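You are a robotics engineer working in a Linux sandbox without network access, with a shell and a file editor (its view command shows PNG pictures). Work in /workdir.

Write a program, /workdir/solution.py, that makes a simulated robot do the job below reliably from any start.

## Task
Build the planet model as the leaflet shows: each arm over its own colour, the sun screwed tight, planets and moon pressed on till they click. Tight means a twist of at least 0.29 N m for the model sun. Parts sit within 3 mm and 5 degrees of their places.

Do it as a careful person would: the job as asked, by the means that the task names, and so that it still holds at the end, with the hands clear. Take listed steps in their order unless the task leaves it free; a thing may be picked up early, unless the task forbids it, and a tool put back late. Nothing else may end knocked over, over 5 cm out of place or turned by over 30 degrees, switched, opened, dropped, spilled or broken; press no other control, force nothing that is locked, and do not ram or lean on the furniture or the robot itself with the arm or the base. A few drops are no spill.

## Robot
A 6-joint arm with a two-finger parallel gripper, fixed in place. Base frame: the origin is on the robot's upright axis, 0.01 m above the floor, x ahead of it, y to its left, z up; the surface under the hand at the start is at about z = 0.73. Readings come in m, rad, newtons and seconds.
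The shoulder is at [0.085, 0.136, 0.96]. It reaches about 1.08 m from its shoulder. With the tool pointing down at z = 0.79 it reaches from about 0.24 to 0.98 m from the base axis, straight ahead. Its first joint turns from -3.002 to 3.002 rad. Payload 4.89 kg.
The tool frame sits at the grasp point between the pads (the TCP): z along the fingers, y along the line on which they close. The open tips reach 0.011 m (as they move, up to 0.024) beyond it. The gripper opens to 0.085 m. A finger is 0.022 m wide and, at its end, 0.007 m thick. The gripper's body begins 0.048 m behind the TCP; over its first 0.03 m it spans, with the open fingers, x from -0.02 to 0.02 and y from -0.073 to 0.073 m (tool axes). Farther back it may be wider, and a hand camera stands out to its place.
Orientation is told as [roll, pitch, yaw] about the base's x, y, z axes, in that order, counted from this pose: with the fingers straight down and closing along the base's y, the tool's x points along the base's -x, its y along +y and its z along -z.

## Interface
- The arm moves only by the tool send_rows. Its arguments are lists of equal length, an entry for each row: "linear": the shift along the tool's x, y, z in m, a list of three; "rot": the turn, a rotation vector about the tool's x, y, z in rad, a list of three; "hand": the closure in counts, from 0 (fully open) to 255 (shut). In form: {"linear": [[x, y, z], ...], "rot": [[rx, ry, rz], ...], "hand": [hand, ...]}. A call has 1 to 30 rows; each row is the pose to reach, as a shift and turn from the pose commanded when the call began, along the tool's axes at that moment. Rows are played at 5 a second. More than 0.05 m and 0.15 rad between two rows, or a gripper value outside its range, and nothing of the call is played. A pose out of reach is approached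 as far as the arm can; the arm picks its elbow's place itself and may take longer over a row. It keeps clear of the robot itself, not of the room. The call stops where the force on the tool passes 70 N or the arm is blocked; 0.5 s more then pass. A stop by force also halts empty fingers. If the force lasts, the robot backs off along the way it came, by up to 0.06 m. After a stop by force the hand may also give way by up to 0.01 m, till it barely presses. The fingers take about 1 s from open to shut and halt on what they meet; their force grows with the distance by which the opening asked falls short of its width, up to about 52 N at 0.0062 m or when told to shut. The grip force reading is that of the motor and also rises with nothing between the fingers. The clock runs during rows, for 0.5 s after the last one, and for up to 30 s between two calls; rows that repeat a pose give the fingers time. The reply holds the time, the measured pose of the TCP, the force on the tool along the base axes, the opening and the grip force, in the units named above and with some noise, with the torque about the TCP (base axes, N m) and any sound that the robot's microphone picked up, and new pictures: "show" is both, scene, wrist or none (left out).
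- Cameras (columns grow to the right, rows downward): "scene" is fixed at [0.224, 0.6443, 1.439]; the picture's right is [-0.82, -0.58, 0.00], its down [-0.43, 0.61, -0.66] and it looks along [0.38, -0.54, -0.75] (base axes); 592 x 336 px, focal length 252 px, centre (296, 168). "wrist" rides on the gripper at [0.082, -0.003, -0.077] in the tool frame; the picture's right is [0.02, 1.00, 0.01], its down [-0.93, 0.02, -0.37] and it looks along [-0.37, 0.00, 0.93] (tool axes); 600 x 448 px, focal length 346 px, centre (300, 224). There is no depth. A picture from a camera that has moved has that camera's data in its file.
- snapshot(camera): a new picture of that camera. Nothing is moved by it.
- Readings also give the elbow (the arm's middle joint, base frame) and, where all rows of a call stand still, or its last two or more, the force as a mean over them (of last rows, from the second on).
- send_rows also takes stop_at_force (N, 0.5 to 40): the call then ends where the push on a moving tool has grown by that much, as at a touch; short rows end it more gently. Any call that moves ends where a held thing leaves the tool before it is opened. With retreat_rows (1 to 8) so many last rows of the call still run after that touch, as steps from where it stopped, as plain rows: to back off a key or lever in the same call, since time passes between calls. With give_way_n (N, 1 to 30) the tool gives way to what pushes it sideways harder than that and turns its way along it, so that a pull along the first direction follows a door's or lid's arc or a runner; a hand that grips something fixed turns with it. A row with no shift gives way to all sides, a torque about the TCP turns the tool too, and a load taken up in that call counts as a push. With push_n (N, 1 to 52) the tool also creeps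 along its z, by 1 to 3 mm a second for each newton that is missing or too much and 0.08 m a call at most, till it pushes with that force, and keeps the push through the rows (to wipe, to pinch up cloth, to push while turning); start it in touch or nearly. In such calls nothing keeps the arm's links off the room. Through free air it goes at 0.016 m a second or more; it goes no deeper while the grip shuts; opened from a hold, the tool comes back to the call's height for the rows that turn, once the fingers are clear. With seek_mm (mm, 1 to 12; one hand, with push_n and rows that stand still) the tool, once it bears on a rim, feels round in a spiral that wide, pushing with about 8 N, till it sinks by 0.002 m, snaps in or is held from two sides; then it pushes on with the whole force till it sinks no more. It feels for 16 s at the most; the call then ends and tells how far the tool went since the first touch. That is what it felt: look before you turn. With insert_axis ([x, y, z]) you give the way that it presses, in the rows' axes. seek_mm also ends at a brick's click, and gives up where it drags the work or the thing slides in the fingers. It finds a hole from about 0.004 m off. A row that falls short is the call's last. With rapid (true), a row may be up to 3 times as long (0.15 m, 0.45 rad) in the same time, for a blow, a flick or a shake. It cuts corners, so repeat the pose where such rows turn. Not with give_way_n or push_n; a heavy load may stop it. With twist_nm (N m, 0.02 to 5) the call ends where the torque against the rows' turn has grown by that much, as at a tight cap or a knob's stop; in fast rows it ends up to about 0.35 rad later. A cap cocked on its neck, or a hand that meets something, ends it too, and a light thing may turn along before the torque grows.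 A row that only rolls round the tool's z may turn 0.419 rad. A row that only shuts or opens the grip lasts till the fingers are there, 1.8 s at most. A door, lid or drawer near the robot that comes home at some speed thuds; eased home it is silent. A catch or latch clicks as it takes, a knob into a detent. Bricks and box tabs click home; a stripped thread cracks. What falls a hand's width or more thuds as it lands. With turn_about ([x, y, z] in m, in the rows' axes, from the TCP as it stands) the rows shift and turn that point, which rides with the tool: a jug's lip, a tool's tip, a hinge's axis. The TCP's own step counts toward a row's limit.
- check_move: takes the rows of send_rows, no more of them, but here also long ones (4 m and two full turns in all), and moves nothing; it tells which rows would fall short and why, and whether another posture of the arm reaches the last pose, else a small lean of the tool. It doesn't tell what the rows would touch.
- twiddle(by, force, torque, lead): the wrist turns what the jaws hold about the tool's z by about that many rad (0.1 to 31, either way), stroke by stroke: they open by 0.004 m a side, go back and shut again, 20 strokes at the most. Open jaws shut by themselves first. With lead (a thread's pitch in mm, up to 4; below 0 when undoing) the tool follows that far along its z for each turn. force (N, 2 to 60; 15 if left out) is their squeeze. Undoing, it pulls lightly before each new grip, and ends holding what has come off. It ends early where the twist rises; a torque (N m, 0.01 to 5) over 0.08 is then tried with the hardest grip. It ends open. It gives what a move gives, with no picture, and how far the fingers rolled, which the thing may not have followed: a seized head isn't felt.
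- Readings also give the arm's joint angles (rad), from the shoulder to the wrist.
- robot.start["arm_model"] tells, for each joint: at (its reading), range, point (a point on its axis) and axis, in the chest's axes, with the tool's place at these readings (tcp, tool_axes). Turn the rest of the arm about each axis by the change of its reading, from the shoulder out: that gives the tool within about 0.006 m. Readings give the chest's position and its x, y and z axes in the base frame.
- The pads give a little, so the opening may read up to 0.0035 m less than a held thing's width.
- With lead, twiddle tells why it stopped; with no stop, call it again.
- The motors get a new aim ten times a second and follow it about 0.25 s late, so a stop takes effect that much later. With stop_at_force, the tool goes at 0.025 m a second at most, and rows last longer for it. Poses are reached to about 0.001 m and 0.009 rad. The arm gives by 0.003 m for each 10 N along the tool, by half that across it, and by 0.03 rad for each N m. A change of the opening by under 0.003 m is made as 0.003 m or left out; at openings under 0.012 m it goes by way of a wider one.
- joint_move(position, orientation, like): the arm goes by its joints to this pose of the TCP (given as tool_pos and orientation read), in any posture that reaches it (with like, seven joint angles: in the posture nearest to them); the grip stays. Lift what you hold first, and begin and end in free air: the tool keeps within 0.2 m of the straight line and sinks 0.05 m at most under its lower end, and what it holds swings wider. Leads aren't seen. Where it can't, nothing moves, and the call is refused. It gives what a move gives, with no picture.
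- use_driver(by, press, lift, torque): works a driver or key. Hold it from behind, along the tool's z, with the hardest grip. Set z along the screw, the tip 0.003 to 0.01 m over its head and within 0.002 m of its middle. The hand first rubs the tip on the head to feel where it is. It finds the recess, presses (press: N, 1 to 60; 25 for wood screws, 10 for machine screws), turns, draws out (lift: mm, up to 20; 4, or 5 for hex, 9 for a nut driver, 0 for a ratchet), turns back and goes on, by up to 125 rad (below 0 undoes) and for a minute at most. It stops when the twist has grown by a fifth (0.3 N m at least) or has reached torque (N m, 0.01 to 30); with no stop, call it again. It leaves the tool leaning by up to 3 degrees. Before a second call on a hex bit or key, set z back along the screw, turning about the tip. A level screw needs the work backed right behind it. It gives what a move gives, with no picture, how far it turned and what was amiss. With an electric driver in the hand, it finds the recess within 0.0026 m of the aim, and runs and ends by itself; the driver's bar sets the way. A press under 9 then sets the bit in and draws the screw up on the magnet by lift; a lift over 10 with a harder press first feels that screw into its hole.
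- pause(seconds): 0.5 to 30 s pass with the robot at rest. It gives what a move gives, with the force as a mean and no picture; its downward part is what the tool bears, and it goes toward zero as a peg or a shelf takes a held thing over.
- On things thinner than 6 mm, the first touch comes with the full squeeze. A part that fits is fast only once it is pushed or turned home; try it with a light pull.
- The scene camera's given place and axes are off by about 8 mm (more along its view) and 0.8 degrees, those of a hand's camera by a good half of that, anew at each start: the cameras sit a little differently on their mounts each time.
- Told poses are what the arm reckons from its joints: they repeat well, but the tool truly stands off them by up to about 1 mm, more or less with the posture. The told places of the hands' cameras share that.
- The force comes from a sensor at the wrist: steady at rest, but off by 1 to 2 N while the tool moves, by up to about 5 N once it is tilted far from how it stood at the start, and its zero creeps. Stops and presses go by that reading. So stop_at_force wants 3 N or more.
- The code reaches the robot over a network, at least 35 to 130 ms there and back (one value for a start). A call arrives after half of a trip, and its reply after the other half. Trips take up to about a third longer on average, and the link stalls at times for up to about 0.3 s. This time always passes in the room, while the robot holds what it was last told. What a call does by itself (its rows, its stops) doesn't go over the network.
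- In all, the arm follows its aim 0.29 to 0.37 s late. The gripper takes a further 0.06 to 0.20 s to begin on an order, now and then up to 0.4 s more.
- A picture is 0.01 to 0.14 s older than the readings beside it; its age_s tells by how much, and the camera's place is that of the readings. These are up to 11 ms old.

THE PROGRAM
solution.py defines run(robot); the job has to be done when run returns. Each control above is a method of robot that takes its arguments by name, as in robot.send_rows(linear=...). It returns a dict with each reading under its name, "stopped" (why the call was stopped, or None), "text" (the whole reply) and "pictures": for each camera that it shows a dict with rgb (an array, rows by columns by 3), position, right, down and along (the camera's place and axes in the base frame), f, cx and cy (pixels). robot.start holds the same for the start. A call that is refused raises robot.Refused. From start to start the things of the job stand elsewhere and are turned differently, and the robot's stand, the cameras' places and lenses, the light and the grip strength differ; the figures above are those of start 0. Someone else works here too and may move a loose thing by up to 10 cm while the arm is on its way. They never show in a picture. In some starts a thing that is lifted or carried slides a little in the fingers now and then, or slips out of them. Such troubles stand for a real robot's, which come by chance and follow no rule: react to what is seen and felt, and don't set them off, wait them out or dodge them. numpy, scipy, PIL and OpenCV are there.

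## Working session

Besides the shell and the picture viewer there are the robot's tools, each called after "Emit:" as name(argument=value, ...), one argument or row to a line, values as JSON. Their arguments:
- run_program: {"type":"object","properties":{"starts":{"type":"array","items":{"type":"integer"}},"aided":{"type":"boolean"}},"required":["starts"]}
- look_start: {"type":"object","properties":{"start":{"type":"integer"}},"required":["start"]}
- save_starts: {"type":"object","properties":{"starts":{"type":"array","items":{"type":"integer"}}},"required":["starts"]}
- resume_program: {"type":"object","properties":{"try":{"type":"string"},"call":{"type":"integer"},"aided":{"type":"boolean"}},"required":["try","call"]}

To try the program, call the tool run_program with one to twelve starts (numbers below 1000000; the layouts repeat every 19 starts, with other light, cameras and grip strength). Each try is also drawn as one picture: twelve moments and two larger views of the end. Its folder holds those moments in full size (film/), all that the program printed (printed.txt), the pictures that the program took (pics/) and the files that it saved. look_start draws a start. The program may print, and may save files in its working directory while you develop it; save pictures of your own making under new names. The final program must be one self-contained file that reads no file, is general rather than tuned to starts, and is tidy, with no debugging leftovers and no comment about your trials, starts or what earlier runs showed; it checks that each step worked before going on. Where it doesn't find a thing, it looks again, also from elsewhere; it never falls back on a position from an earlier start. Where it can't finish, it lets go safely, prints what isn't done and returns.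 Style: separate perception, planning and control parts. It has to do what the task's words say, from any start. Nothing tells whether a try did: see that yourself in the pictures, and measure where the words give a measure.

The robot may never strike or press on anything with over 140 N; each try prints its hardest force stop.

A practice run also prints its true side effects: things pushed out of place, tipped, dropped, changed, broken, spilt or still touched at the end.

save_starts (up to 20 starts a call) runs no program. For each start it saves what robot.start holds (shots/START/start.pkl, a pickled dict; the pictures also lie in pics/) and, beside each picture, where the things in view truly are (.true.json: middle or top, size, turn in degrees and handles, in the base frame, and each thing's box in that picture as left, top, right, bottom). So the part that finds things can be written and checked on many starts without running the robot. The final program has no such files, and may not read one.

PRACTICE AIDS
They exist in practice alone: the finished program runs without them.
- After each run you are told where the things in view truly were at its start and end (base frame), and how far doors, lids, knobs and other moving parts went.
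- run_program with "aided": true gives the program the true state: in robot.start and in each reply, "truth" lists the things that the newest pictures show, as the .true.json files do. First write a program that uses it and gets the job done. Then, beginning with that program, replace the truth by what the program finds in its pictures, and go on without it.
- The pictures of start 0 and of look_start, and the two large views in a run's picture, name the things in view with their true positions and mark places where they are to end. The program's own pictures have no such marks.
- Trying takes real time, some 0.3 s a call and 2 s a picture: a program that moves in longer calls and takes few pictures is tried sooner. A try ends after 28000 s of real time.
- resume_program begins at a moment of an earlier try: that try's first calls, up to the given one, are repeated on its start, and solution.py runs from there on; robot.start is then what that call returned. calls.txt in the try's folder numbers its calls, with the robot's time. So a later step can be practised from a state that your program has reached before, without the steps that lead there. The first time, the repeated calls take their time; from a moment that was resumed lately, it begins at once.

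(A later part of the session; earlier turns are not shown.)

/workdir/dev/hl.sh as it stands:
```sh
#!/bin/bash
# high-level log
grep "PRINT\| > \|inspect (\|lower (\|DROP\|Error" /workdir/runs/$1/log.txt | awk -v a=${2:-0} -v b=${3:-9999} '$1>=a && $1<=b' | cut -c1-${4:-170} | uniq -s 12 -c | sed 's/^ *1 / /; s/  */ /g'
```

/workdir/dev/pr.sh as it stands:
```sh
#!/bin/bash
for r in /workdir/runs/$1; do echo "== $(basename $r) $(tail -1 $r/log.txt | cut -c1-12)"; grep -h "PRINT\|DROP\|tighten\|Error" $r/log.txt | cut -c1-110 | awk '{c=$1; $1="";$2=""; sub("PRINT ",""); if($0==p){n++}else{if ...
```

Emit:
run_program(
  starts=[68,69,70,71,72,73,74,75,76,77,78,79],
  aided=false,
)

```text
start 68: the program ran to its end; ended at 1485 s after 664 calls; force stops 0; side effects: none; picture: runs/035_start68/film.png
truly, at the start (base frame, m): planet stand middle [0.667, 0.239, 0.815], turned -42.0 degrees; planet arm middle [0.826, 0.572, 0.755], turned -72.0 degrees; planet arm middle [0.698, 0.529, 0.755], turned 86.0 degrees; planet arm middle [0.756, 0.541, 0.755], turned 87.0 degrees; planet arm middle [0.646, 0.522, 0.755], turned 93.0 degrees; planet arm middle [0.576, 0.521, 0.755], turned -93.0 degrees; planet arm middle [0.611, -0.026, 0.755], turned -144.0 degrees; planet arm middle [0.466, 0.538, 0.746], turned 88.0 degrees; planet arm middle [0.549, 0.032, 0.755], turned 106.0 degrees; brass sleeve middle [0.515, 0.362, 0.749], turned 163.0 degrees; planet neptune middle [0.768, -0.127, 0.754], turned 5.0 degrees; planet uranus middle [0.738, -0.178, 0.754], turned -50.0 degrees; planet saturn middle [0.591, -0.117, 0.757], turned 111.0 degrees; planet jupiter middle [0.641, 0.082, 0.759], turned -2.0 degrees; planet mars middle [0.783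, -0.183, 0.75], turned -123.0 degrees; planet earth middle [0.826, 0.331, 0.752], turned 97.0 degrees
truly, at the end (base frame, m): planet stand middle [0.672, 0.246, 0.815], turned -45.0 degrees; planet arm middle [0.672, 0.334, 0.78], turned 90.0 degrees; planet arm middle [0.749, 0.246, 0.791], turned 0.0 degrees; planet arm middle [0.624, 0.199, 0.803], turned -135.0 degrees; planet arm middle [0.711, 0.285, 0.815], turned 45.0 degrees; planet arm middle [0.64, 0.278, 0.826], turned 135.0 degrees; planet arm middle [0.688, 0.212, 0.838], turned -46.0 degrees; planet arm middle [0.644, 0.246, 0.849], turned 180.0 degrees; planet arm middle [0.671, 0.227, 0.861], turned -90.0 degrees; brass sleeve middle [0.672, 0.246, 0.867], turned 134.0 degrees; planet neptune middle [0.672, 0.431, 0.8], turned 5.0 degrees; planet saturn middle [0.57, 0.145, 0.826], turned 110.0 degrees; planet jupiter middle [0.757, 0.331, 0.841], turned -1.0 degrees; planet mars middle [0.602, 0.316, 0.843], turned -122.0 degrees; planet venus middle [0.607, 0.246, 0.868], turned 90.0 degrees; model sun middle [0.672, 0.246, 0.899], turned -176.0 degrees

start 69: the program ran to its end; ended at 1920 s after 885 calls; force stops 0; side effects: none; picture: runs/035_start69/film.png
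truly, at the start (base frame, m): planet stand middle [0.744, 0.237, 0.829], turned -84.0 degrees; planet arm middle [0.777, 0.546, 0.769], turned 94.0 degrees; planet arm middle [0.899, 0.54, 0.769], turned -88.0 degrees; planet arm middle [0.838, 0.534, 0.769], turned 98.0 degrees; planet arm middle [0.725, 0.563, 0.769], turned 87.0 degrees; planet arm middle [0.642, 0.62, 0.769], turned -3.0 degrees; planet arm middle [0.578, 0.157, 0.769], turned 120.0 degrees; planet arm middle [0.651, 0.525, 0.769], turned -59.0 degrees; planet arm middle [0.693, 0.098, 0.769], turned -115.0 degrees; brass sleeve middle [0.721, 0.428, 0.764], turned 45.0 degrees; planet neptune middle [0.859, -0.079, 0.768], turned 160.0 degrees; planet uranus middle [0.64, -0.166, 0.768], turned -14.0 degrees; planet saturn middle [0.768, -0.163, 0.771], turned -129.0 degrees; planet jupiter middle [0.608, 0.309, 0.774], turned -155.0 degrees; planet mars middle [0.673, -0.117, 0.764], turned 146.0 degrees; planet earth middle [0.905, -0.15, 0.758], turned 180.0 degrees
truly, at the end (base frame, m): planet stand middle [0.746, 0.237, 0.829], turned -89.0 degrees; planet arm middle [0.806, 0.299, 0.794], turned 46.0 degrees; planet arm middle [0.801, 0.184, 0.805], turned -44.0 degrees; planet arm middle [0.68, 0.236, 0.817], turned -179.0 degrees; planet arm middle [0.8, 0.238, 0.828], turned 1.0 degrees; planet arm middle [0.745, 0.281, 0.84], turned 91.0 degrees; planet arm middle [0.735, 0.202, 0.851], turned -90.0 degrees; planet arm middle [0.727, 0.256, 0.863], turned 135.0 degrees; planet arm middle [0.732, 0.224, 0.874], turned -135.0 degrees; planet neptune middle [0.873, 0.368, 0.814], turned 161.0 degrees; planet uranus middle [0.863, 0.124, 0.826], turned -13.0 degrees; planet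 saturn middle [0.604, 0.235, 0.84], turned -128.0 degrees; planet jupiter middle [0.865, 0.239, 0.854], turned -154.0 degrees; planet mars middle [0.744, 0.335, 0.856], turned 146.0 degrees; planet earth middle [0.747, 0.157, 0.87], turned 151.0 degrees; planet venus middle [0.701, 0.282, 0.881], turned 135.0 degrees

start 70: the program ran to its end; ended at 1373 s after 642 calls; force stops 0; side effects: none; picture: runs/035_start70/film.png
truly, at the start (base frame, m): planet stand middle [0.661, 0.143, 0.82], turned 85.0 degrees; planet arm middle [0.835, 0.379, 0.761], turned 72.0 degrees; planet arm middle [0.964, 0.381, 0.761], turned 82.0 degrees; planet arm middle [0.901, 0.382, 0.761], turned 74.0 degrees; planet arm middle [0.8, 0.399, 0.761], turned -102.0 degrees; planet arm middle [0.747, 0.401, 0.761], turned 92.0 degrees; planet arm middle [0.802, -0.033, 0.761], turned -3.0 degrees; planet arm middle [0.661, 0.408, 0.761], turned -104.0 degrees; planet arm middle [0.614, -0.028, 0.761], turned 62.0 degrees; brass sleeve middle [0.681, 0.289, 0.756], turned -43.0 degrees; planet neptune middle [0.605, -0.234, 0.76], turned -126.0 degrees; planet uranus middle [0.824, -0.28, 0.76], turned -103.0 degrees; planet saturn middle [0.844, -0.348, 0.754], turned 163.0 degrees; planet jupiter middle [0.604, -0.124, 0.766], turned 150.0 degrees; planet earth middle [0.92, 0.071, 0.758], turned -73.0 degrees; model sun middle [0.718, -0.348, 0.761], turned -2.0 degrees
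truly, at the end (base frame, m): planet stand middle [0.665, 0.142, 0.82], turned 87.0 degrees; planet arm middle [0.601, 0.086, 0.785], turned -138.0 degrees; planet arm middle [0.614, 0.199, 0.797], turned 132.0 degrees; planet arm middle [0.73, 0.138, 0.808], turned -3.0 degrees; planet arm middle [0.611, 0.146, 0.819], turned 176.0 degrees; planet arm middle [0.662, 0.099, 0.831], turned -93.0 degrees; planet arm middle [0.678, 0.177, 0.842], turned 86.0 degrees; planet arm middle [0.682, 0.123, 0.853], turned -48.0 degrees; planet neptune middle [0.531, 0.023, 0.805], turned -130.0 degrees; planet uranus middle [0.558, 0.263, 0.817], turned -119.0 degrees; planet saturn middle [0.804, 0.134, 0.831], turned 159.0 degrees; planet jupiter middle [0.547, 0.149, 0.845], turned 175.0 degrees; planet mars middle [0.659, 0.046, 0.847], turned 99.0 degrees; model sun middle [0.664, 0.142, 0.901], turned 71.0 degrees; planet kit board middle [0.781, 0.096, 0.749], turned -96.0 degrees

start 71: the program ran to its end; ended at 1776 s after 850 calls; force stops 0; side effects: none; picture: runs/035_start71/film.png
truly, at the start (base frame, m): planet stand middle [0.444, -0.417, 0.825], turned -164.0 degrees; planet arm middle [0.878, -0.422, 0.764], turned -136.0 degrees; planet arm middle [0.883, -0.339, 0.764], turned 31.0 degrees; planet arm middle [0.83, -0.314, 0.764], turned -155.0 degrees; planet arm middle [0.82, -0.245, 0.764], turned 35.0 degrees; planet arm middle [0.75, -0.21, 0.764], turned 58.0 degrees; planet arm middle [0.338, -0.553, 0.764], turned -135.0 degrees; planet arm middle [0.708, -0.165, 0.764], turned -112.0 degrees; planet arm middle [0.301, -0.494, 0.764], turned -119.0 degrees; brass sleeve middle [0.587, -0.307, 0.759], turned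 55.0 degrees; planet neptune middle [0.396, -0.752, 0.763], turned -137.0 degrees; planet uranus middle [0.298, -0.871, 0.753], turned 5.0 degrees; planet saturn middle [0.222, -0.742, 0.758], turned 71.0 degrees; planet jupiter middle [0.367, -0.632, 0.769], turned 2.0 degrees; planet mars middle [0.322, -0.774, 0.76], turned 84.0 degrees; planet earth middle [0.738, -0.618, 0.752], turned -9.0 degrees
truly, at the end (base frame, m): planet stand middle [0.445, -0.419, 0.825], turned -167.0 degrees; planet arm middle [0.519, -0.465, 0.789], turned -32.0 degrees; planet arm middle [0.404, -0.485, 0.801], turned -122.0 degrees; planet arm middle [0.429, -0.354, 0.813], turned 103.0 degrees; planet arm middle [0.457, -0.473, 0.824], turned -77.0 degrees; planet arm middle [0.488, -0.409, 0.836], turned 13.0 degrees; planet arm middle [0.407, -0.416, 0.848], turned -167.0 degrees; planet arm middle [0.459, -0.396, 0.859], turned 58.0 degrees; planet arm middle [0.428, -0.409, 0.871], turned 148.0 degrees; brass sleeve middle [0.445, -0.419, 0.877], turned 12.0 degrees; planet neptune middle [0.602, -0.516, 0.81], turned -139.0 degrees; planet uranus middle [0.358, -0.559, 0.822], turned 36.0 degrees; planet saturn middle [0.411, -0.279, 0.836], turned 67.0 degrees; planet jupiter middle [0.472, -0.537, 0.851], turned 1.0 degrees; planet mars middle [0.541, -0.396, 0.853], turned 53.0 degrees; planet earth middle [0.365, -0.438, 0.867], turned 134.0 degrees

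start 72: the program ran to its end; ended at 1385 s after 654 calls; force stops 0; side effects: none; picture: runs/035_start72/film.png
truly, at the start (base frame, m): planet stand middle [0.614, 0.224, 0.817], turned 45.0 degrees; planet arm middle [0.823, 0.534, 0.757], turned -88.0 degrees; planet arm middle [0.729, 0.525, 0.757], turned 89.0 degrees; planet arm middle [0.778, 0.543, 0.757], turned 82.0 degrees; planet arm middle [0.671, 0.556, 0.757], turned -100.0 degrees; planet arm middle [0.556, 0.515, 0.757], turned 27.0 degrees; planet arm middle [0.606, -0.012, 0.757], turned 6.0 degrees; planet arm middle [0.547, 0.607, 0.757], turned 1.0 degrees; planet arm middle [0.494, -0.006, 0.749], turned 116.0 degrees; brass sleeve middle [0.569, 0.446, 0.752], turned -149.0 degrees; planet neptune middle [0.697, -0.272, 0.746], turned -7.0 degrees; planet uranus middle [0.792, -0.138, 0.757], turned -95.0 degrees; planet saturn middle [0.748, -0.071, 0.767], turned 84.0 degrees; planet jupiter middle [0.709, 0.032, 0.762], turned -153.0 degrees; planet earth middle [0.887, -0.177, 0.745], turned -73.0 degrees; planet venus middle [0.642, -0.103, 0.754], turned 79.0 degrees
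truly, at the end (base frame, m): planet stand middle [0.614, 0.224, 0.817], turned 45.0 degrees; planet arm middle [0.528, 0.224, 0.782], turned -180.0 degrees; planet arm middle [0.614, 0.301, 0.793], turned 90.0 degrees; planet arm middle [0.661, 0.178, 0.805], turned -45.0 degrees; planet arm middle [0.575, 0.263, 0.816], turned 135.0 degrees; planet arm middle [0.583, 0.193, 0.828], turned -135.0 degrees; planet arm middle [0.647, 0.241, 0.839], turned 45.0 degrees; planet arm middle [0.614, 0.198, 0.851], turned -90.0 degrees; planet arm middle [0.633, 0.224, 0.862], turned 0.0 degrees; brass sleeve middle [0.614, 0.224, 0.868], turned -135.0 degrees; planet neptune middle [0.433, 0.223, 0.802], turned -13.0 degrees; planet uranus middle [0.613, 0.387, 0.814], turned -95.0 degrees; planet saturn middle [0.714, 0.125, 0.828], turned 84.0 degrees; planet jupiter middle [0.53, 0.308, 0.842], turned -153.0 degrees; planet mars middle [0.545, 0.155, 0.844], turned 68.0 degrees; planet earth middle [0.67, 0.281, 0.858], turned -169.0 degrees

start 73: the program ran to its end; ended at 1322 s after 627 calls; force stops 0; side effects: none; picture: runs/035_start73/film.png
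truly, at the start (base frame, m): planet stand middle [0.678, 0.185, 0.824], turned 179.0 degrees; planet arm middle [0.749, 0.46, 0.763], turned -81.0 degrees; planet arm middle [0.869, 0.445, 0.763], turned -100.0 degrees; planet arm middle [0.8, 0.45, 0.763], turned 88.0 degrees; planet arm middle [0.676, 0.478, 0.763], turned 98.0 degrees; planet arm middle [0.623, 0.434, 0.763], turned 76.0 degrees; planet arm middle [0.559, -0.112, 0.763], turned -66.0 degrees; planet arm middle [0.544, 0.44, 0.763], turned 61.0 degrees; planet arm middle [0.65, 0.017, 0.763], turned 161.0 degrees; brass sleeve middle [0.496, 0.047, 0.749], turned 180.0 degrees; planet neptune middle [0.829, -0.18, 0.762], turned 112.0 degrees; planet uranus middle [0.642, -0.268, 0.762], turned -163.0 degrees; planet saturn middle [0.736, -0.169, 0.773], turned -129.0 degrees; planet jupiter middle [0.528, 0.11, 0.768], turned -114.0 degrees; planet mars middle [0.705, -0.253, 0.758], turned -34.0 degrees; planet earth middle [0.866, -0.057, 0.752], turned -29.0 degrees
truly, at the end (base frame, m): planet stand middle [0.678, 0.185, 0.824], turned 176.0 degrees; planet arm middle [0.736, 0.118, 0.789], turned -49.0 degrees; planet arm middle [0.619, 0.133, 0.8], turned -139.0 degrees; planet arm middle [0.683, 0.253, 0.812], turned 86.0 degrees; planet arm middle [0.674, 0.129, 0.824], turned -94.0 degrees; planet arm middle [0.723, 0.182, 0.836], turned -4.0 degrees; planet arm middle [0.643, 0.199, 0.847], turned 176.0 degrees; planet arm middle [0.699, 0.203, 0.859], turned 41.0 degrees; planet arm middle [0.666, 0.2, 0.871], turned 131.0 degrees; brass sleeve middle [0.678, 0.185, 0.877], turned -94.0 degrees; planet neptune middle [0.801, 0.044, 0.809], turned 108.0 degrees; planet uranus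 middle [0.552, 0.075, 0.822], turned -152.0 degrees; planet saturn middle [0.688, 0.33, 0.836], turned -123.0 degrees; planet jupiter middle [0.67, 0.064, 0.851], turned -119.0 degrees; planet mars middle [0.778, 0.179, 0.853], turned -67.0 degrees; planet earth middle [0.596, 0.191, 0.867], turned -167.0 degrees

start 74: the program ran to its end; ended at 1336 s after 608 calls; force stops 0; side effects: none; picture: runs/035_start74/film.png
truly, at the start (base frame, m): planet stand middle [0.774, 0.202, 0.83], turned -82.0 degrees; planet arm middle [0.894, 0.522, 0.768], turned 99.0 degrees; planet arm middle [0.843, 0.529, 0.768], turned 93.0 degrees; planet arm middle [0.796, 0.513, 0.768], turned 88.0 degrees; planet arm middle [0.745, 0.514, 0.768], turned -99.0 degrees; planet arm middle [0.679, 0.542, 0.768], turned -115.0 degrees; planet arm middle [0.684, 0.034, 0.768], turned -44.0 degrees; planet arm middle [0.605, 0.59, 0.768], turned -85.0 degrees; planet arm middle [0.616, 0.147, 0.768], turned -82.0 degrees; brass sleeve middle [0.651, 0.304, 0.762], turned -3.0 degrees; planet neptune middle [0.703, -0.084, 0.767], turned 35.0 degrees; planet uranus middle [0.63, -0.208, 0.767], turned -8.0 degrees; planet saturn middle [0.711, -0.22, 0.77], turned -147.0 degrees; planet jupiter middle [0.553, 0.113, 0.764], turned -178.0 degrees; planet mars middle [0.718, -0.158, 0.763], turned -14.0 degrees; planet earth middle [0.809, 0.017, 0.765], turned 114.0 degrees
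truly, at the end (base frame, m): planet stand middle [0.774, 0.203, 0.83], turned -82.0 degrees; planet arm middle [0.828, 0.274, 0.794], turned 53.0 degrees; planet arm middle [0.838, 0.155, 0.806], turned -37.0 degrees; planet arm middle [0.706, 0.193, 0.818], turned -172.0 degrees; planet arm middle [0.83, 0.21, 0.83], turned 8.0 degrees; planet arm middle [0.768, 0.248, 0.841], turned 98.0 degrees; planet arm middle [0.767, 0.165, 0.853], turned -83.0 degrees; planet arm middle [0.752, 0.22, 0.865], turned 143.0 degrees; planet arm middle [0.762, 0.187, 0.877], turned -128.0 degrees; brass sleeve middle [0.774, 0.203, 0.884], turned 8.0 degrees; planet neptune middle [0.889, 0.353, 0.815], turned 58.0 degrees; planet uranus middle [0.909, 0.101, 0.827], turned -15.0 degrees; planet saturn middle [0.628, 0.183, 0.842], turned -153.0 degrees; planet jupiter middle [0.897, 0.22, 0.857], turned -171.0 degrees; planet mars middle [0.76, 0.303, 0.859], turned -34.0 degrees; planet venus middle [0.722, 0.243, 0.884], turned 1.0 degrees

start 75: the program ran to its end; ended at 1601 s after 716 calls; force stops 0; side effects: none; picture: runs/035_start75/film.png
truly, at the start (base frame, m): planet stand middle [0.701, 0.302, 0.832], turned 105.0 degrees; planet arm middle [0.849, 0.623, 0.77], turned -63.0 degrees; planet arm middle [0.729, 0.56, 0.77], turned 84.0 degrees; planet arm middle [0.773, 0.536, 0.77], turned 94.0 degrees; planet arm middle [0.67, 0.533, 0.77], turned -76.0 degrees; planet arm middle [0.619, 0.517, 0.77], turned 103.0 degrees; planet arm middle [0.641, -0.048, 0.77], turned 112.0 degrees; planet arm middle [0.54, 0.563, 0.77], turned 46.0 degrees; planet arm middle [0.57, 0.031, 0.77], turned 21.0 degrees; brass sleeve middle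 [0.527, 0.464, 0.764], turned -34.0 degrees; planet uranus middle [0.649, -0.216, 0.769], turned 66.0 degrees; planet saturn middle [0.568, -0.068, 0.771], turned -45.0 degrees; planet jupiter middle [0.547, 0.136, 0.775], turned 103.0 degrees; planet earth middle [0.907, 0.177, 0.757], turned -88.0 degrees; model sun middle [0.775, -0.046, 0.778], turned 73.0 degrees; planet kit board middle [0.711, 0.223, 0.757], turned -86.0 degrees
truly, at the end (base frame, m): planet stand middle [0.702, 0.303, 0.832], turned 103.0 degrees; planet arm middle [0.654, 0.227, 0.795], turned -122.0 degrees; planet arm middle [0.635, 0.346, 0.807], turned 148.0 degrees; planet arm middle [0.769, 0.318, 0.819], turned 13.0 degrees; planet arm middle [0.647, 0.291, 0.831], turned -167.0 degrees; planet arm middle [0.712, 0.258, 0.843], turned -77.0 degrees; planet arm middle [0.706, 0.341, 0.855], turned 102.0 degrees; planet arm middle [0.726, 0.288, 0.867], turned -33.0 degrees; planet arm middle [0.713, 0.319, 0.879], turned 57.0 degrees; brass sleeve middle [0.702, 0.303, 0.885], turned -78.0 degrees; planet neptune middle [0.601, 0.144, 0.816], turned -61.0 degrees; planet uranus middle [0.56, 0.394, 0.829], turned 94.0 degrees; planet saturn middle [0.846, 0.335, 0.843], turned -48.0 degrees; planet jupiter middle [0.582, 0.276, 0.858], turned 101.0 degrees; planet mars middle [0.724, 0.204, 0.86], turned 127.0 degrees; planet earth middle [0.685, 0.384, 0.874], turned -124.0 degrees

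start 76: the program ran to its end; ended at 1236 s after 567 calls; force stops 0; side effects: none; picture: runs/035_start76/film.png
truly, at the start (base frame, m): planet stand middle [0.684, 0.265, 0.814], turned -140.0 degrees; planet arm middle [0.754, 0.571, 0.753], turned 88.0 degrees; planet arm middle [0.868, 0.542, 0.753], turned -83.0 degrees; planet arm middle [0.797, 0.581, 0.753], turned 97.0 degrees; planet arm middle [0.676, 0.568, 0.753], turned 105.0 degrees; planet arm middle [0.617, 0.588, 0.753], turned 74.0 degrees; planet arm middle [0.639, 0.046, 0.753], turned -174.0 degrees; planet arm middle [0.562, 0.674, 0.753], turned 1.0 degrees; planet arm middle [0.515, 0.206, 0.744], turned 113.0 degrees; brass sleeve middle [0.542, 0.273, 0.748], turned -33.0 degrees; planet neptune middle [0.838, -0.039, 0.76], turned -90.0 degrees; planet uranus middle [0.829, -0.132, 0.753], turned 93.0 degrees; planet saturn middle [0.675, -0.074, 0.755], turned 154.0 degrees; planet jupiter middle [0.558, 0.083, 0.758], turned -77.0 degrees; planet mars middle [0.665, -0.136, 0.748], turned -13.0 degrees; planet earth middle [0.9, 0.095, 0.742], turned -103.0 degrees
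truly, at the end (base frame, m): planet stand middle [0.683, 0.264, 0.814], turned -140.0 degrees; planet arm middle [0.771, 0.256, 0.778], turned -5.0 degrees; planet arm middle [0.677, 0.187, 0.79], turned -95.0 degrees; planet arm middle [0.64, 0.316, 0.802], turned 130.0 degrees; planet arm middle [0.719, 0.222, 0.813], turned -50.0 degrees; planet arm middle [0.717, 0.293, 0.825], turned 40.0 degrees; planet arm middle [0.648, 0.25, 0.837], turned -140.0 degrees; planet arm middle [0.686, 0.291, 0.848], turned 85.0 degrees; planet arm middle [0.664, 0.266, 0.86], turned 175.0 degrees; brass sleeve middle [0.683, 0.264, 0.866], turned -50.0 degrees; planet neptune middle [0.868, 0.247, 0.799], turned -95.0 degrees; planet uranus middle [0.669, 0.099, 0.811], turned 89.0 degrees; planet saturn middle [0.59, 0.375, 0.825], turned 149.0 degrees; planet jupiter middle [0.761, 0.172, 0.84], turned -66.0 degrees; planet mars middle [0.759, 0.328, 0.842], turned -17.0 degrees; planet earth middle [0.621, 0.211, 0.856], turned 177.0 degrees

start 77: the program ran to its end; ended at 1207 s after 558 calls; force stops 0; side effects: none; picture: runs/035_start77/film.png
truly, at the start (base frame, m): planet stand middle [0.639, -0.289, 0.811], turned 32.0 degrees; planet arm middle [0.981, -0.255, 0.754], turned 61.0 degrees; planet arm middle [0.905, -0.169, 0.754], turned 54.0 degrees; planet arm middle [0.945, -0.188, 0.754], turned 54.0 degrees; planet arm middle [0.811, -0.125, 0.754], turned -162.0 degrees; planet arm middle [0.859, 0.016, 0.754], turned 81.0 degrees; planet arm middle [0.413, -0.428, 0.754], turned -134.0 degrees; planet arm middle [0.794, -0.079, 0.754], turned 1.0 degrees; planet arm middle [0.537, -0.387, 0.754], turned -125.0 degrees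; brass sleeve middle [0.824, -0.231, 0.748], turned -13.0 degrees; planet uranus middle [0.453, -0.547, 0.753], turned -29.0 degrees; planet saturn middle [0.339, -0.65, 0.747], turned 63.0 degrees; planet jupiter middle [0.594, -0.445, 0.758], turned -24.0 degrees; planet mars middle [0.383, -0.577, 0.749], turned -33.0 degrees; planet venus middle [0.325, -0.478, 0.751], turned 124.0 degrees; planet mercury middle [0.496, -0.595, 0.749], turned -1.0 degrees
truly, at the end (base frame, m): planet stand middle [0.64, -0.29, 0.811], turned 33.0 degrees; planet arm middle [0.559, -0.271, 0.778], turned 167.0 degrees; planet arm middle [0.656, -0.217, 0.789], turned 77.0 degrees; planet arm middle [0.674, -0.344, 0.8], turned -58.0 degrees; planet arm middle [0.612, -0.245, 0.811], turned 122.0 degrees; planet arm middle [0.604, -0.313, 0.822], turned -147.0 degrees; planet arm middle [0.675, -0.28, 0.833], turned 33.0 degrees; planet arm middle [0.634, -0.315, 0.844], turned -102.0 degrees; planet arm middle [0.658, -0.294, 0.855], turned -13.0 degrees; planet neptune middle [0.468, -0.251, 0.797], turned -73.0 degrees; planet uranus middle [0.675, -0.136, 0.809], turned -27.0 degrees; planet saturn middle [0.714, -0.405, 0.822], turned 94.0 degrees; planet jupiter middle [0.578, -0.193, 0.836], turned -23.0 degrees; planet mars middle [0.561, -0.341, 0.838], turned -45.0 degrees; planet earth middle [0.706, -0.248, 0.851], turned 3.0 degrees; model sun middle [0.64, -0.29, 0.891], turned -80.0 degrees

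start 78: the program ran to its end; ended at 1294 s after 611 calls; force stops 0; side effects: none; picture: runs/035_start78/film.png
truly, at the start (base frame, m): planet stand middle [0.664, 0.255, 0.818], turned -83.0 degrees; planet arm middle [0.811, 0.525, 0.76], turned 87.0 degrees; planet arm middle [0.704, 0.539, 0.76], turned 84.0 degrees; planet arm middle [0.74, 0.535, 0.76], turned 90.0 degrees; planet arm middle [0.639, 0.527, 0.76], turned 85.0 degrees; planet arm middle [0.565, 0.593, 0.76], turned -96.0 degrees; planet arm middle [0.69, 0.092, 0.76], turned -109.0 degrees; planet arm middle [0.493, 0.564, 0.759], turned -4.0 degrees; planet arm middle [0.467, 0.026, 0.752], turned -124.0 degrees; brass sleeve middle [0.668, 0.365, 0.755], turned -109.0 degrees; planet uranus middle [0.583, -0.049, 0.76], turned -41.0 degrees; planet saturn middle [0.634, -0.22, 0.754], turned 111.0 degrees; planet jupiter middle [0.476, 0.181, 0.757], turned 155.0 degrees; planet mars middle [0.538, -0.213, 0.748], turned -33.0 degrees; planet earth middle [0.839, -0.203, 0.749], turned -78.0 degrees; planet venus middle [0.574, -0.13, 0.757], turned -123.0 degrees
truly, at the end (base frame, m): planet stand middle [0.665, 0.256, 0.818], turned -91.0 degrees; planet arm middle [0.725, 0.314, 0.784], turned 44.0 degrees; planet arm middle [0.717, 0.203, 0.795], turned -46.0 degrees; planet arm middle [0.602, 0.257, 0.806], turned 179.0 degrees; planet arm middle [0.718, 0.255, 0.817], turned -1.0 degrees; planet arm middle [0.666, 0.298, 0.829], turned 89.0 degrees; planet arm middle [0.654, 0.222, 0.84], turned -91.0 degrees; planet arm middle [0.648, 0.275, 0.851], turned 134.0 degrees; planet arm middle [0.652, 0.243, 0.862], turned -136.0 degrees; brass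 sleeve middle [0.665, 0.256, 0.868], turned 179.0 degrees; planet neptune middle [0.791, 0.379, 0.804], turned 178.0 degrees; planet uranus middle [0.775, 0.144, 0.815], turned -42.0 degrees; planet saturn middle [0.529, 0.257, 0.829], turned 106.0 degrees; planet jupiter middle [0.78, 0.255, 0.843], turned 155.0 degrees; planet earth middle [0.665, 0.178, 0.858], turned 42.0 degrees; planet venus middle [0.623, 0.3, 0.868], turned -64.0 degrees

start 79: the program ran to its end; ended at 1438 s after 669 calls; force stops 0; side effects: none; picture: runs/035_start79/film.png
truly, at the start (base frame, m): planet stand middle [0.604, 0.197, 0.82], turned 144.0 degrees; planet arm middle [0.796, 0.544, 0.759], turned 97.0 degrees; planet arm middle [0.676, 0.546, 0.759], turned -83.0 degrees; planet arm middle [0.749, 0.525, 0.759], turned -71.0 degrees; planet arm middle [0.624, 0.549, 0.759], turned -80.0 degrees; planet arm middle [0.581, 0.514, 0.759], turned 96.0 degrees; planet arm middle [0.581, -0.068, 0.759], turned 1.0 degrees; planet arm middle [0.475, 0.557, 0.756], turned 128.0 degrees; planet arm middle [0.735, 0.041, 0.759], turned -65.0 degrees; brass sleeve middle [0.6, 0.401, 0.753], turned 113.0 degrees; planet neptune middle [0.886, -0.198, 0.758], turned -109.0 degrees; planet uranus middle [0.715, -0.218, 0.758], turned 4.0 degrees; planet saturn middle [0.721, -0.122, 0.761], turned -157.0 degrees; planet jupiter middle [0.582, 0.048, 0.764], turned -126.0 degrees; planet mars middle [0.651, -0.125, 0.754], turned -87.0 degrees; planet earth middle [0.892, 0.196, 0.747], turned 133.0 degrees
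truly, at the end (base frame, m): planet stand middle [0.606, 0.198, 0.82], turned 140.0 degrees; planet arm middle [0.613, 0.11, 0.784], turned -85.0 degrees; planet arm middle [0.528, 0.192, 0.796], turned -175.0 degrees; planet arm middle [0.649, 0.249, 0.808], turned 50.0 degrees; planet arm middle [0.569, 0.155, 0.819], turned -130.0 degrees; planet arm middle [0.64, 0.169, 0.831], turned -40.0 degrees; planet arm middle [0.586, 0.23, 0.843], turned 140.0 degrees; planet arm middle [0.633, 0.2, 0.855], turned 4.0 degrees; planet arm middle [0.604, 0.217, 0.866], turned 94.0 degrees; planet neptune middle [0.62, 0.013, 0.805], turned -104.0 degrees; planet uranus middle [0.44, 0.185, 0.817], turned 9.0 degrees; planet jupiter middle [0.527, 0.106, 0.846], turned -121.0 degrees; planet mars middle [0.682, 0.133, 0.848], turned -52.0 degrees; planet earth middle [0.543, 0.251, 0.862], turned 138.0 degrees; planet mercury middle [0.602, 0.247, 0.883], turned 128.0 degrees; model moon middle [0.565, 0.277, 0.858], turned 48.0 degrees
```

```bash
cd /workdir; dev/pr.sh '035*' | cut -c1-700
```

```text
== 035_start68  664 1485.2 
135 orange arm: the fingers didn't close on it; 382 tighten () -> 0.05; 403 tighten () -> 0.43; 664 The model is built, with the sun tightened to 0.43 N m.
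== 035_start69  885 1919.5 
88 teal arm: it has been moved; 393 tighten () -> 0.42; 705 moon: it is nowhere to be seen; 885 The model is built, with the sun tightened to 0.42 N m.
== 035_start70  642 1373.3 
109 brown arm: it slipped out of the fingers; 401 tighten () -> 0.41; 642 The model is built, with the sun tightened to 0.41 N m.
== 035_start71  850 1776.2 
294 yellow arm: it slipped out of the fingers; 496 tighten () -> 0.4; 760 Earth: it doesn't click; 850 The model is built, with the sun tightened to 0.40 N m.
== 035_start72  654 1385.0 
331 tighten () -> 0.4; 654 The model is built, with the sun tightened to 0.40 N m.
== 035_start73  627 1321.5 
336 tighten () -> 0.45; 627 The model is built, with the sun tightened to 0.45 N m.
== 035_start74  608 1335.6 
367 tighten () -> 0.45; 608 The model is built, with the sun tightened to 0.45 N m.
== 035_start75  716 1600.5 
196 red arm: it has been moved; 384 tighten () -> 0.42; 500 moon: the hand can't get at it x6; 716 Not done: fitting moon.
== 035_start76  567 1236.0 
335 tighten () -> 0.41; 567 The model is built, with the sun tightened to 0.41 N m.
== 035_start77  558 1207.3 
322 tighten () -> 0.39; 558 The model is built, with the sun tightened to 0.39 N m.
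== 035_start78  611 1294.1 
359 tighten () -> 0.47; 477 moon: it has been moved; 611 The model is built, with the sun tightened to 0.47 N m.
== 035_start79  669 1437.9 
237 grey arm: it slipped out of the fingers; 425 tighten () -> 0.4; 669 The model is built, with the sun tightened to 0.40 N m.
```

```bash
cd /workdir && ls runs | tail -15 && dev/hl.sh 035_start75 440 560 220 | head -120
```

```text
033_start66
033_start67
034_start62
035_start68
035_start69
035_start70
035_start71
035_start72
035_start73
035_start74
035_start75
035_start76
035_start77
035_start78
035_start79
 444 982.6 inspect ( Uranus) -> <649.0 -216.0 769.7 y0.0 t0.0> 
 444 982.6 > pick ( Uranus (<0.0 0.0 17.2 y30.0 t180.0> 0.02642 0.03842 [0. 0. 1.]))
 458 1008.9 lower ( <557.1 390.1 829.5 y29.0 t0.0> 0.0093 4 0.001) -> 0.000794 end<556.9 390.2 830.2 y29.0 t0.0>
 463 1016.1 > install ( Neptune)
 471 1037.3 inspect ( Neptune) -> <677.6 -120.9 769.6 y0.0 t0.0> 
 471 1037.3 > pick ( Neptune (<0.0 0.0 17.3 y-160.0 t180.0> 0.02489 0.03689 [0. 0. 1.]))
 483 1057.3 lower ( <604.1 141.9 817.5 y-1.0 t0.0> 0.0093 4 0.001) -> 0.002493 end<603.6 141.8 820.0 y-1.0 t0.3>
 488 1064.6 > install ( moon)
 500 1096.6 inspect ( moon) -> <909.8 -31.4 755.1 y0.0 t0.0> 
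 500 1096.6 > rehouse ( moon)
 500 1096.6 PRINT moon: the hand can't get at it
 500 1096.6 > install ( moon)
 513 1135.9 inspect ( moon) -> <909.7 -31.2 755.1 y0.0 t0.0> 
 513 1135.9 > rehouse ( moon)
 513 1135.9 PRINT moon: the hand can't get at it
 513 1135.9 > install ( moon)
 527 1176.0 inspect ( moon) -> <909.8 -31.4 755.1 y0.0 t0.0> 1.1s 
 527 1176.0 > rehouse ( moon)
 527 1176.0 PRINT moon: the hand can't get at it
 527 1176.0 > install ( moon)
 542 1221.9 inspect ( moon) -> <909.8 -31.1 755.2 y0.0 t0.0> 1.4s 
 542 1221.9 > rehouse ( moon)
 542 1221.9 PRINT moon: the hand can't get at it
 542 1221.9 > install ( moon)
 556 1262.3 inspect ( moon) -> <909.8 -31.4 755.0 y0.0 t0.0> 1.0s 
 556 1262.3 > rehouse ( moon)
 556 1262.3 PRINT moon: the hand can't get at it
 556 1262.3 > install ( moon)
```

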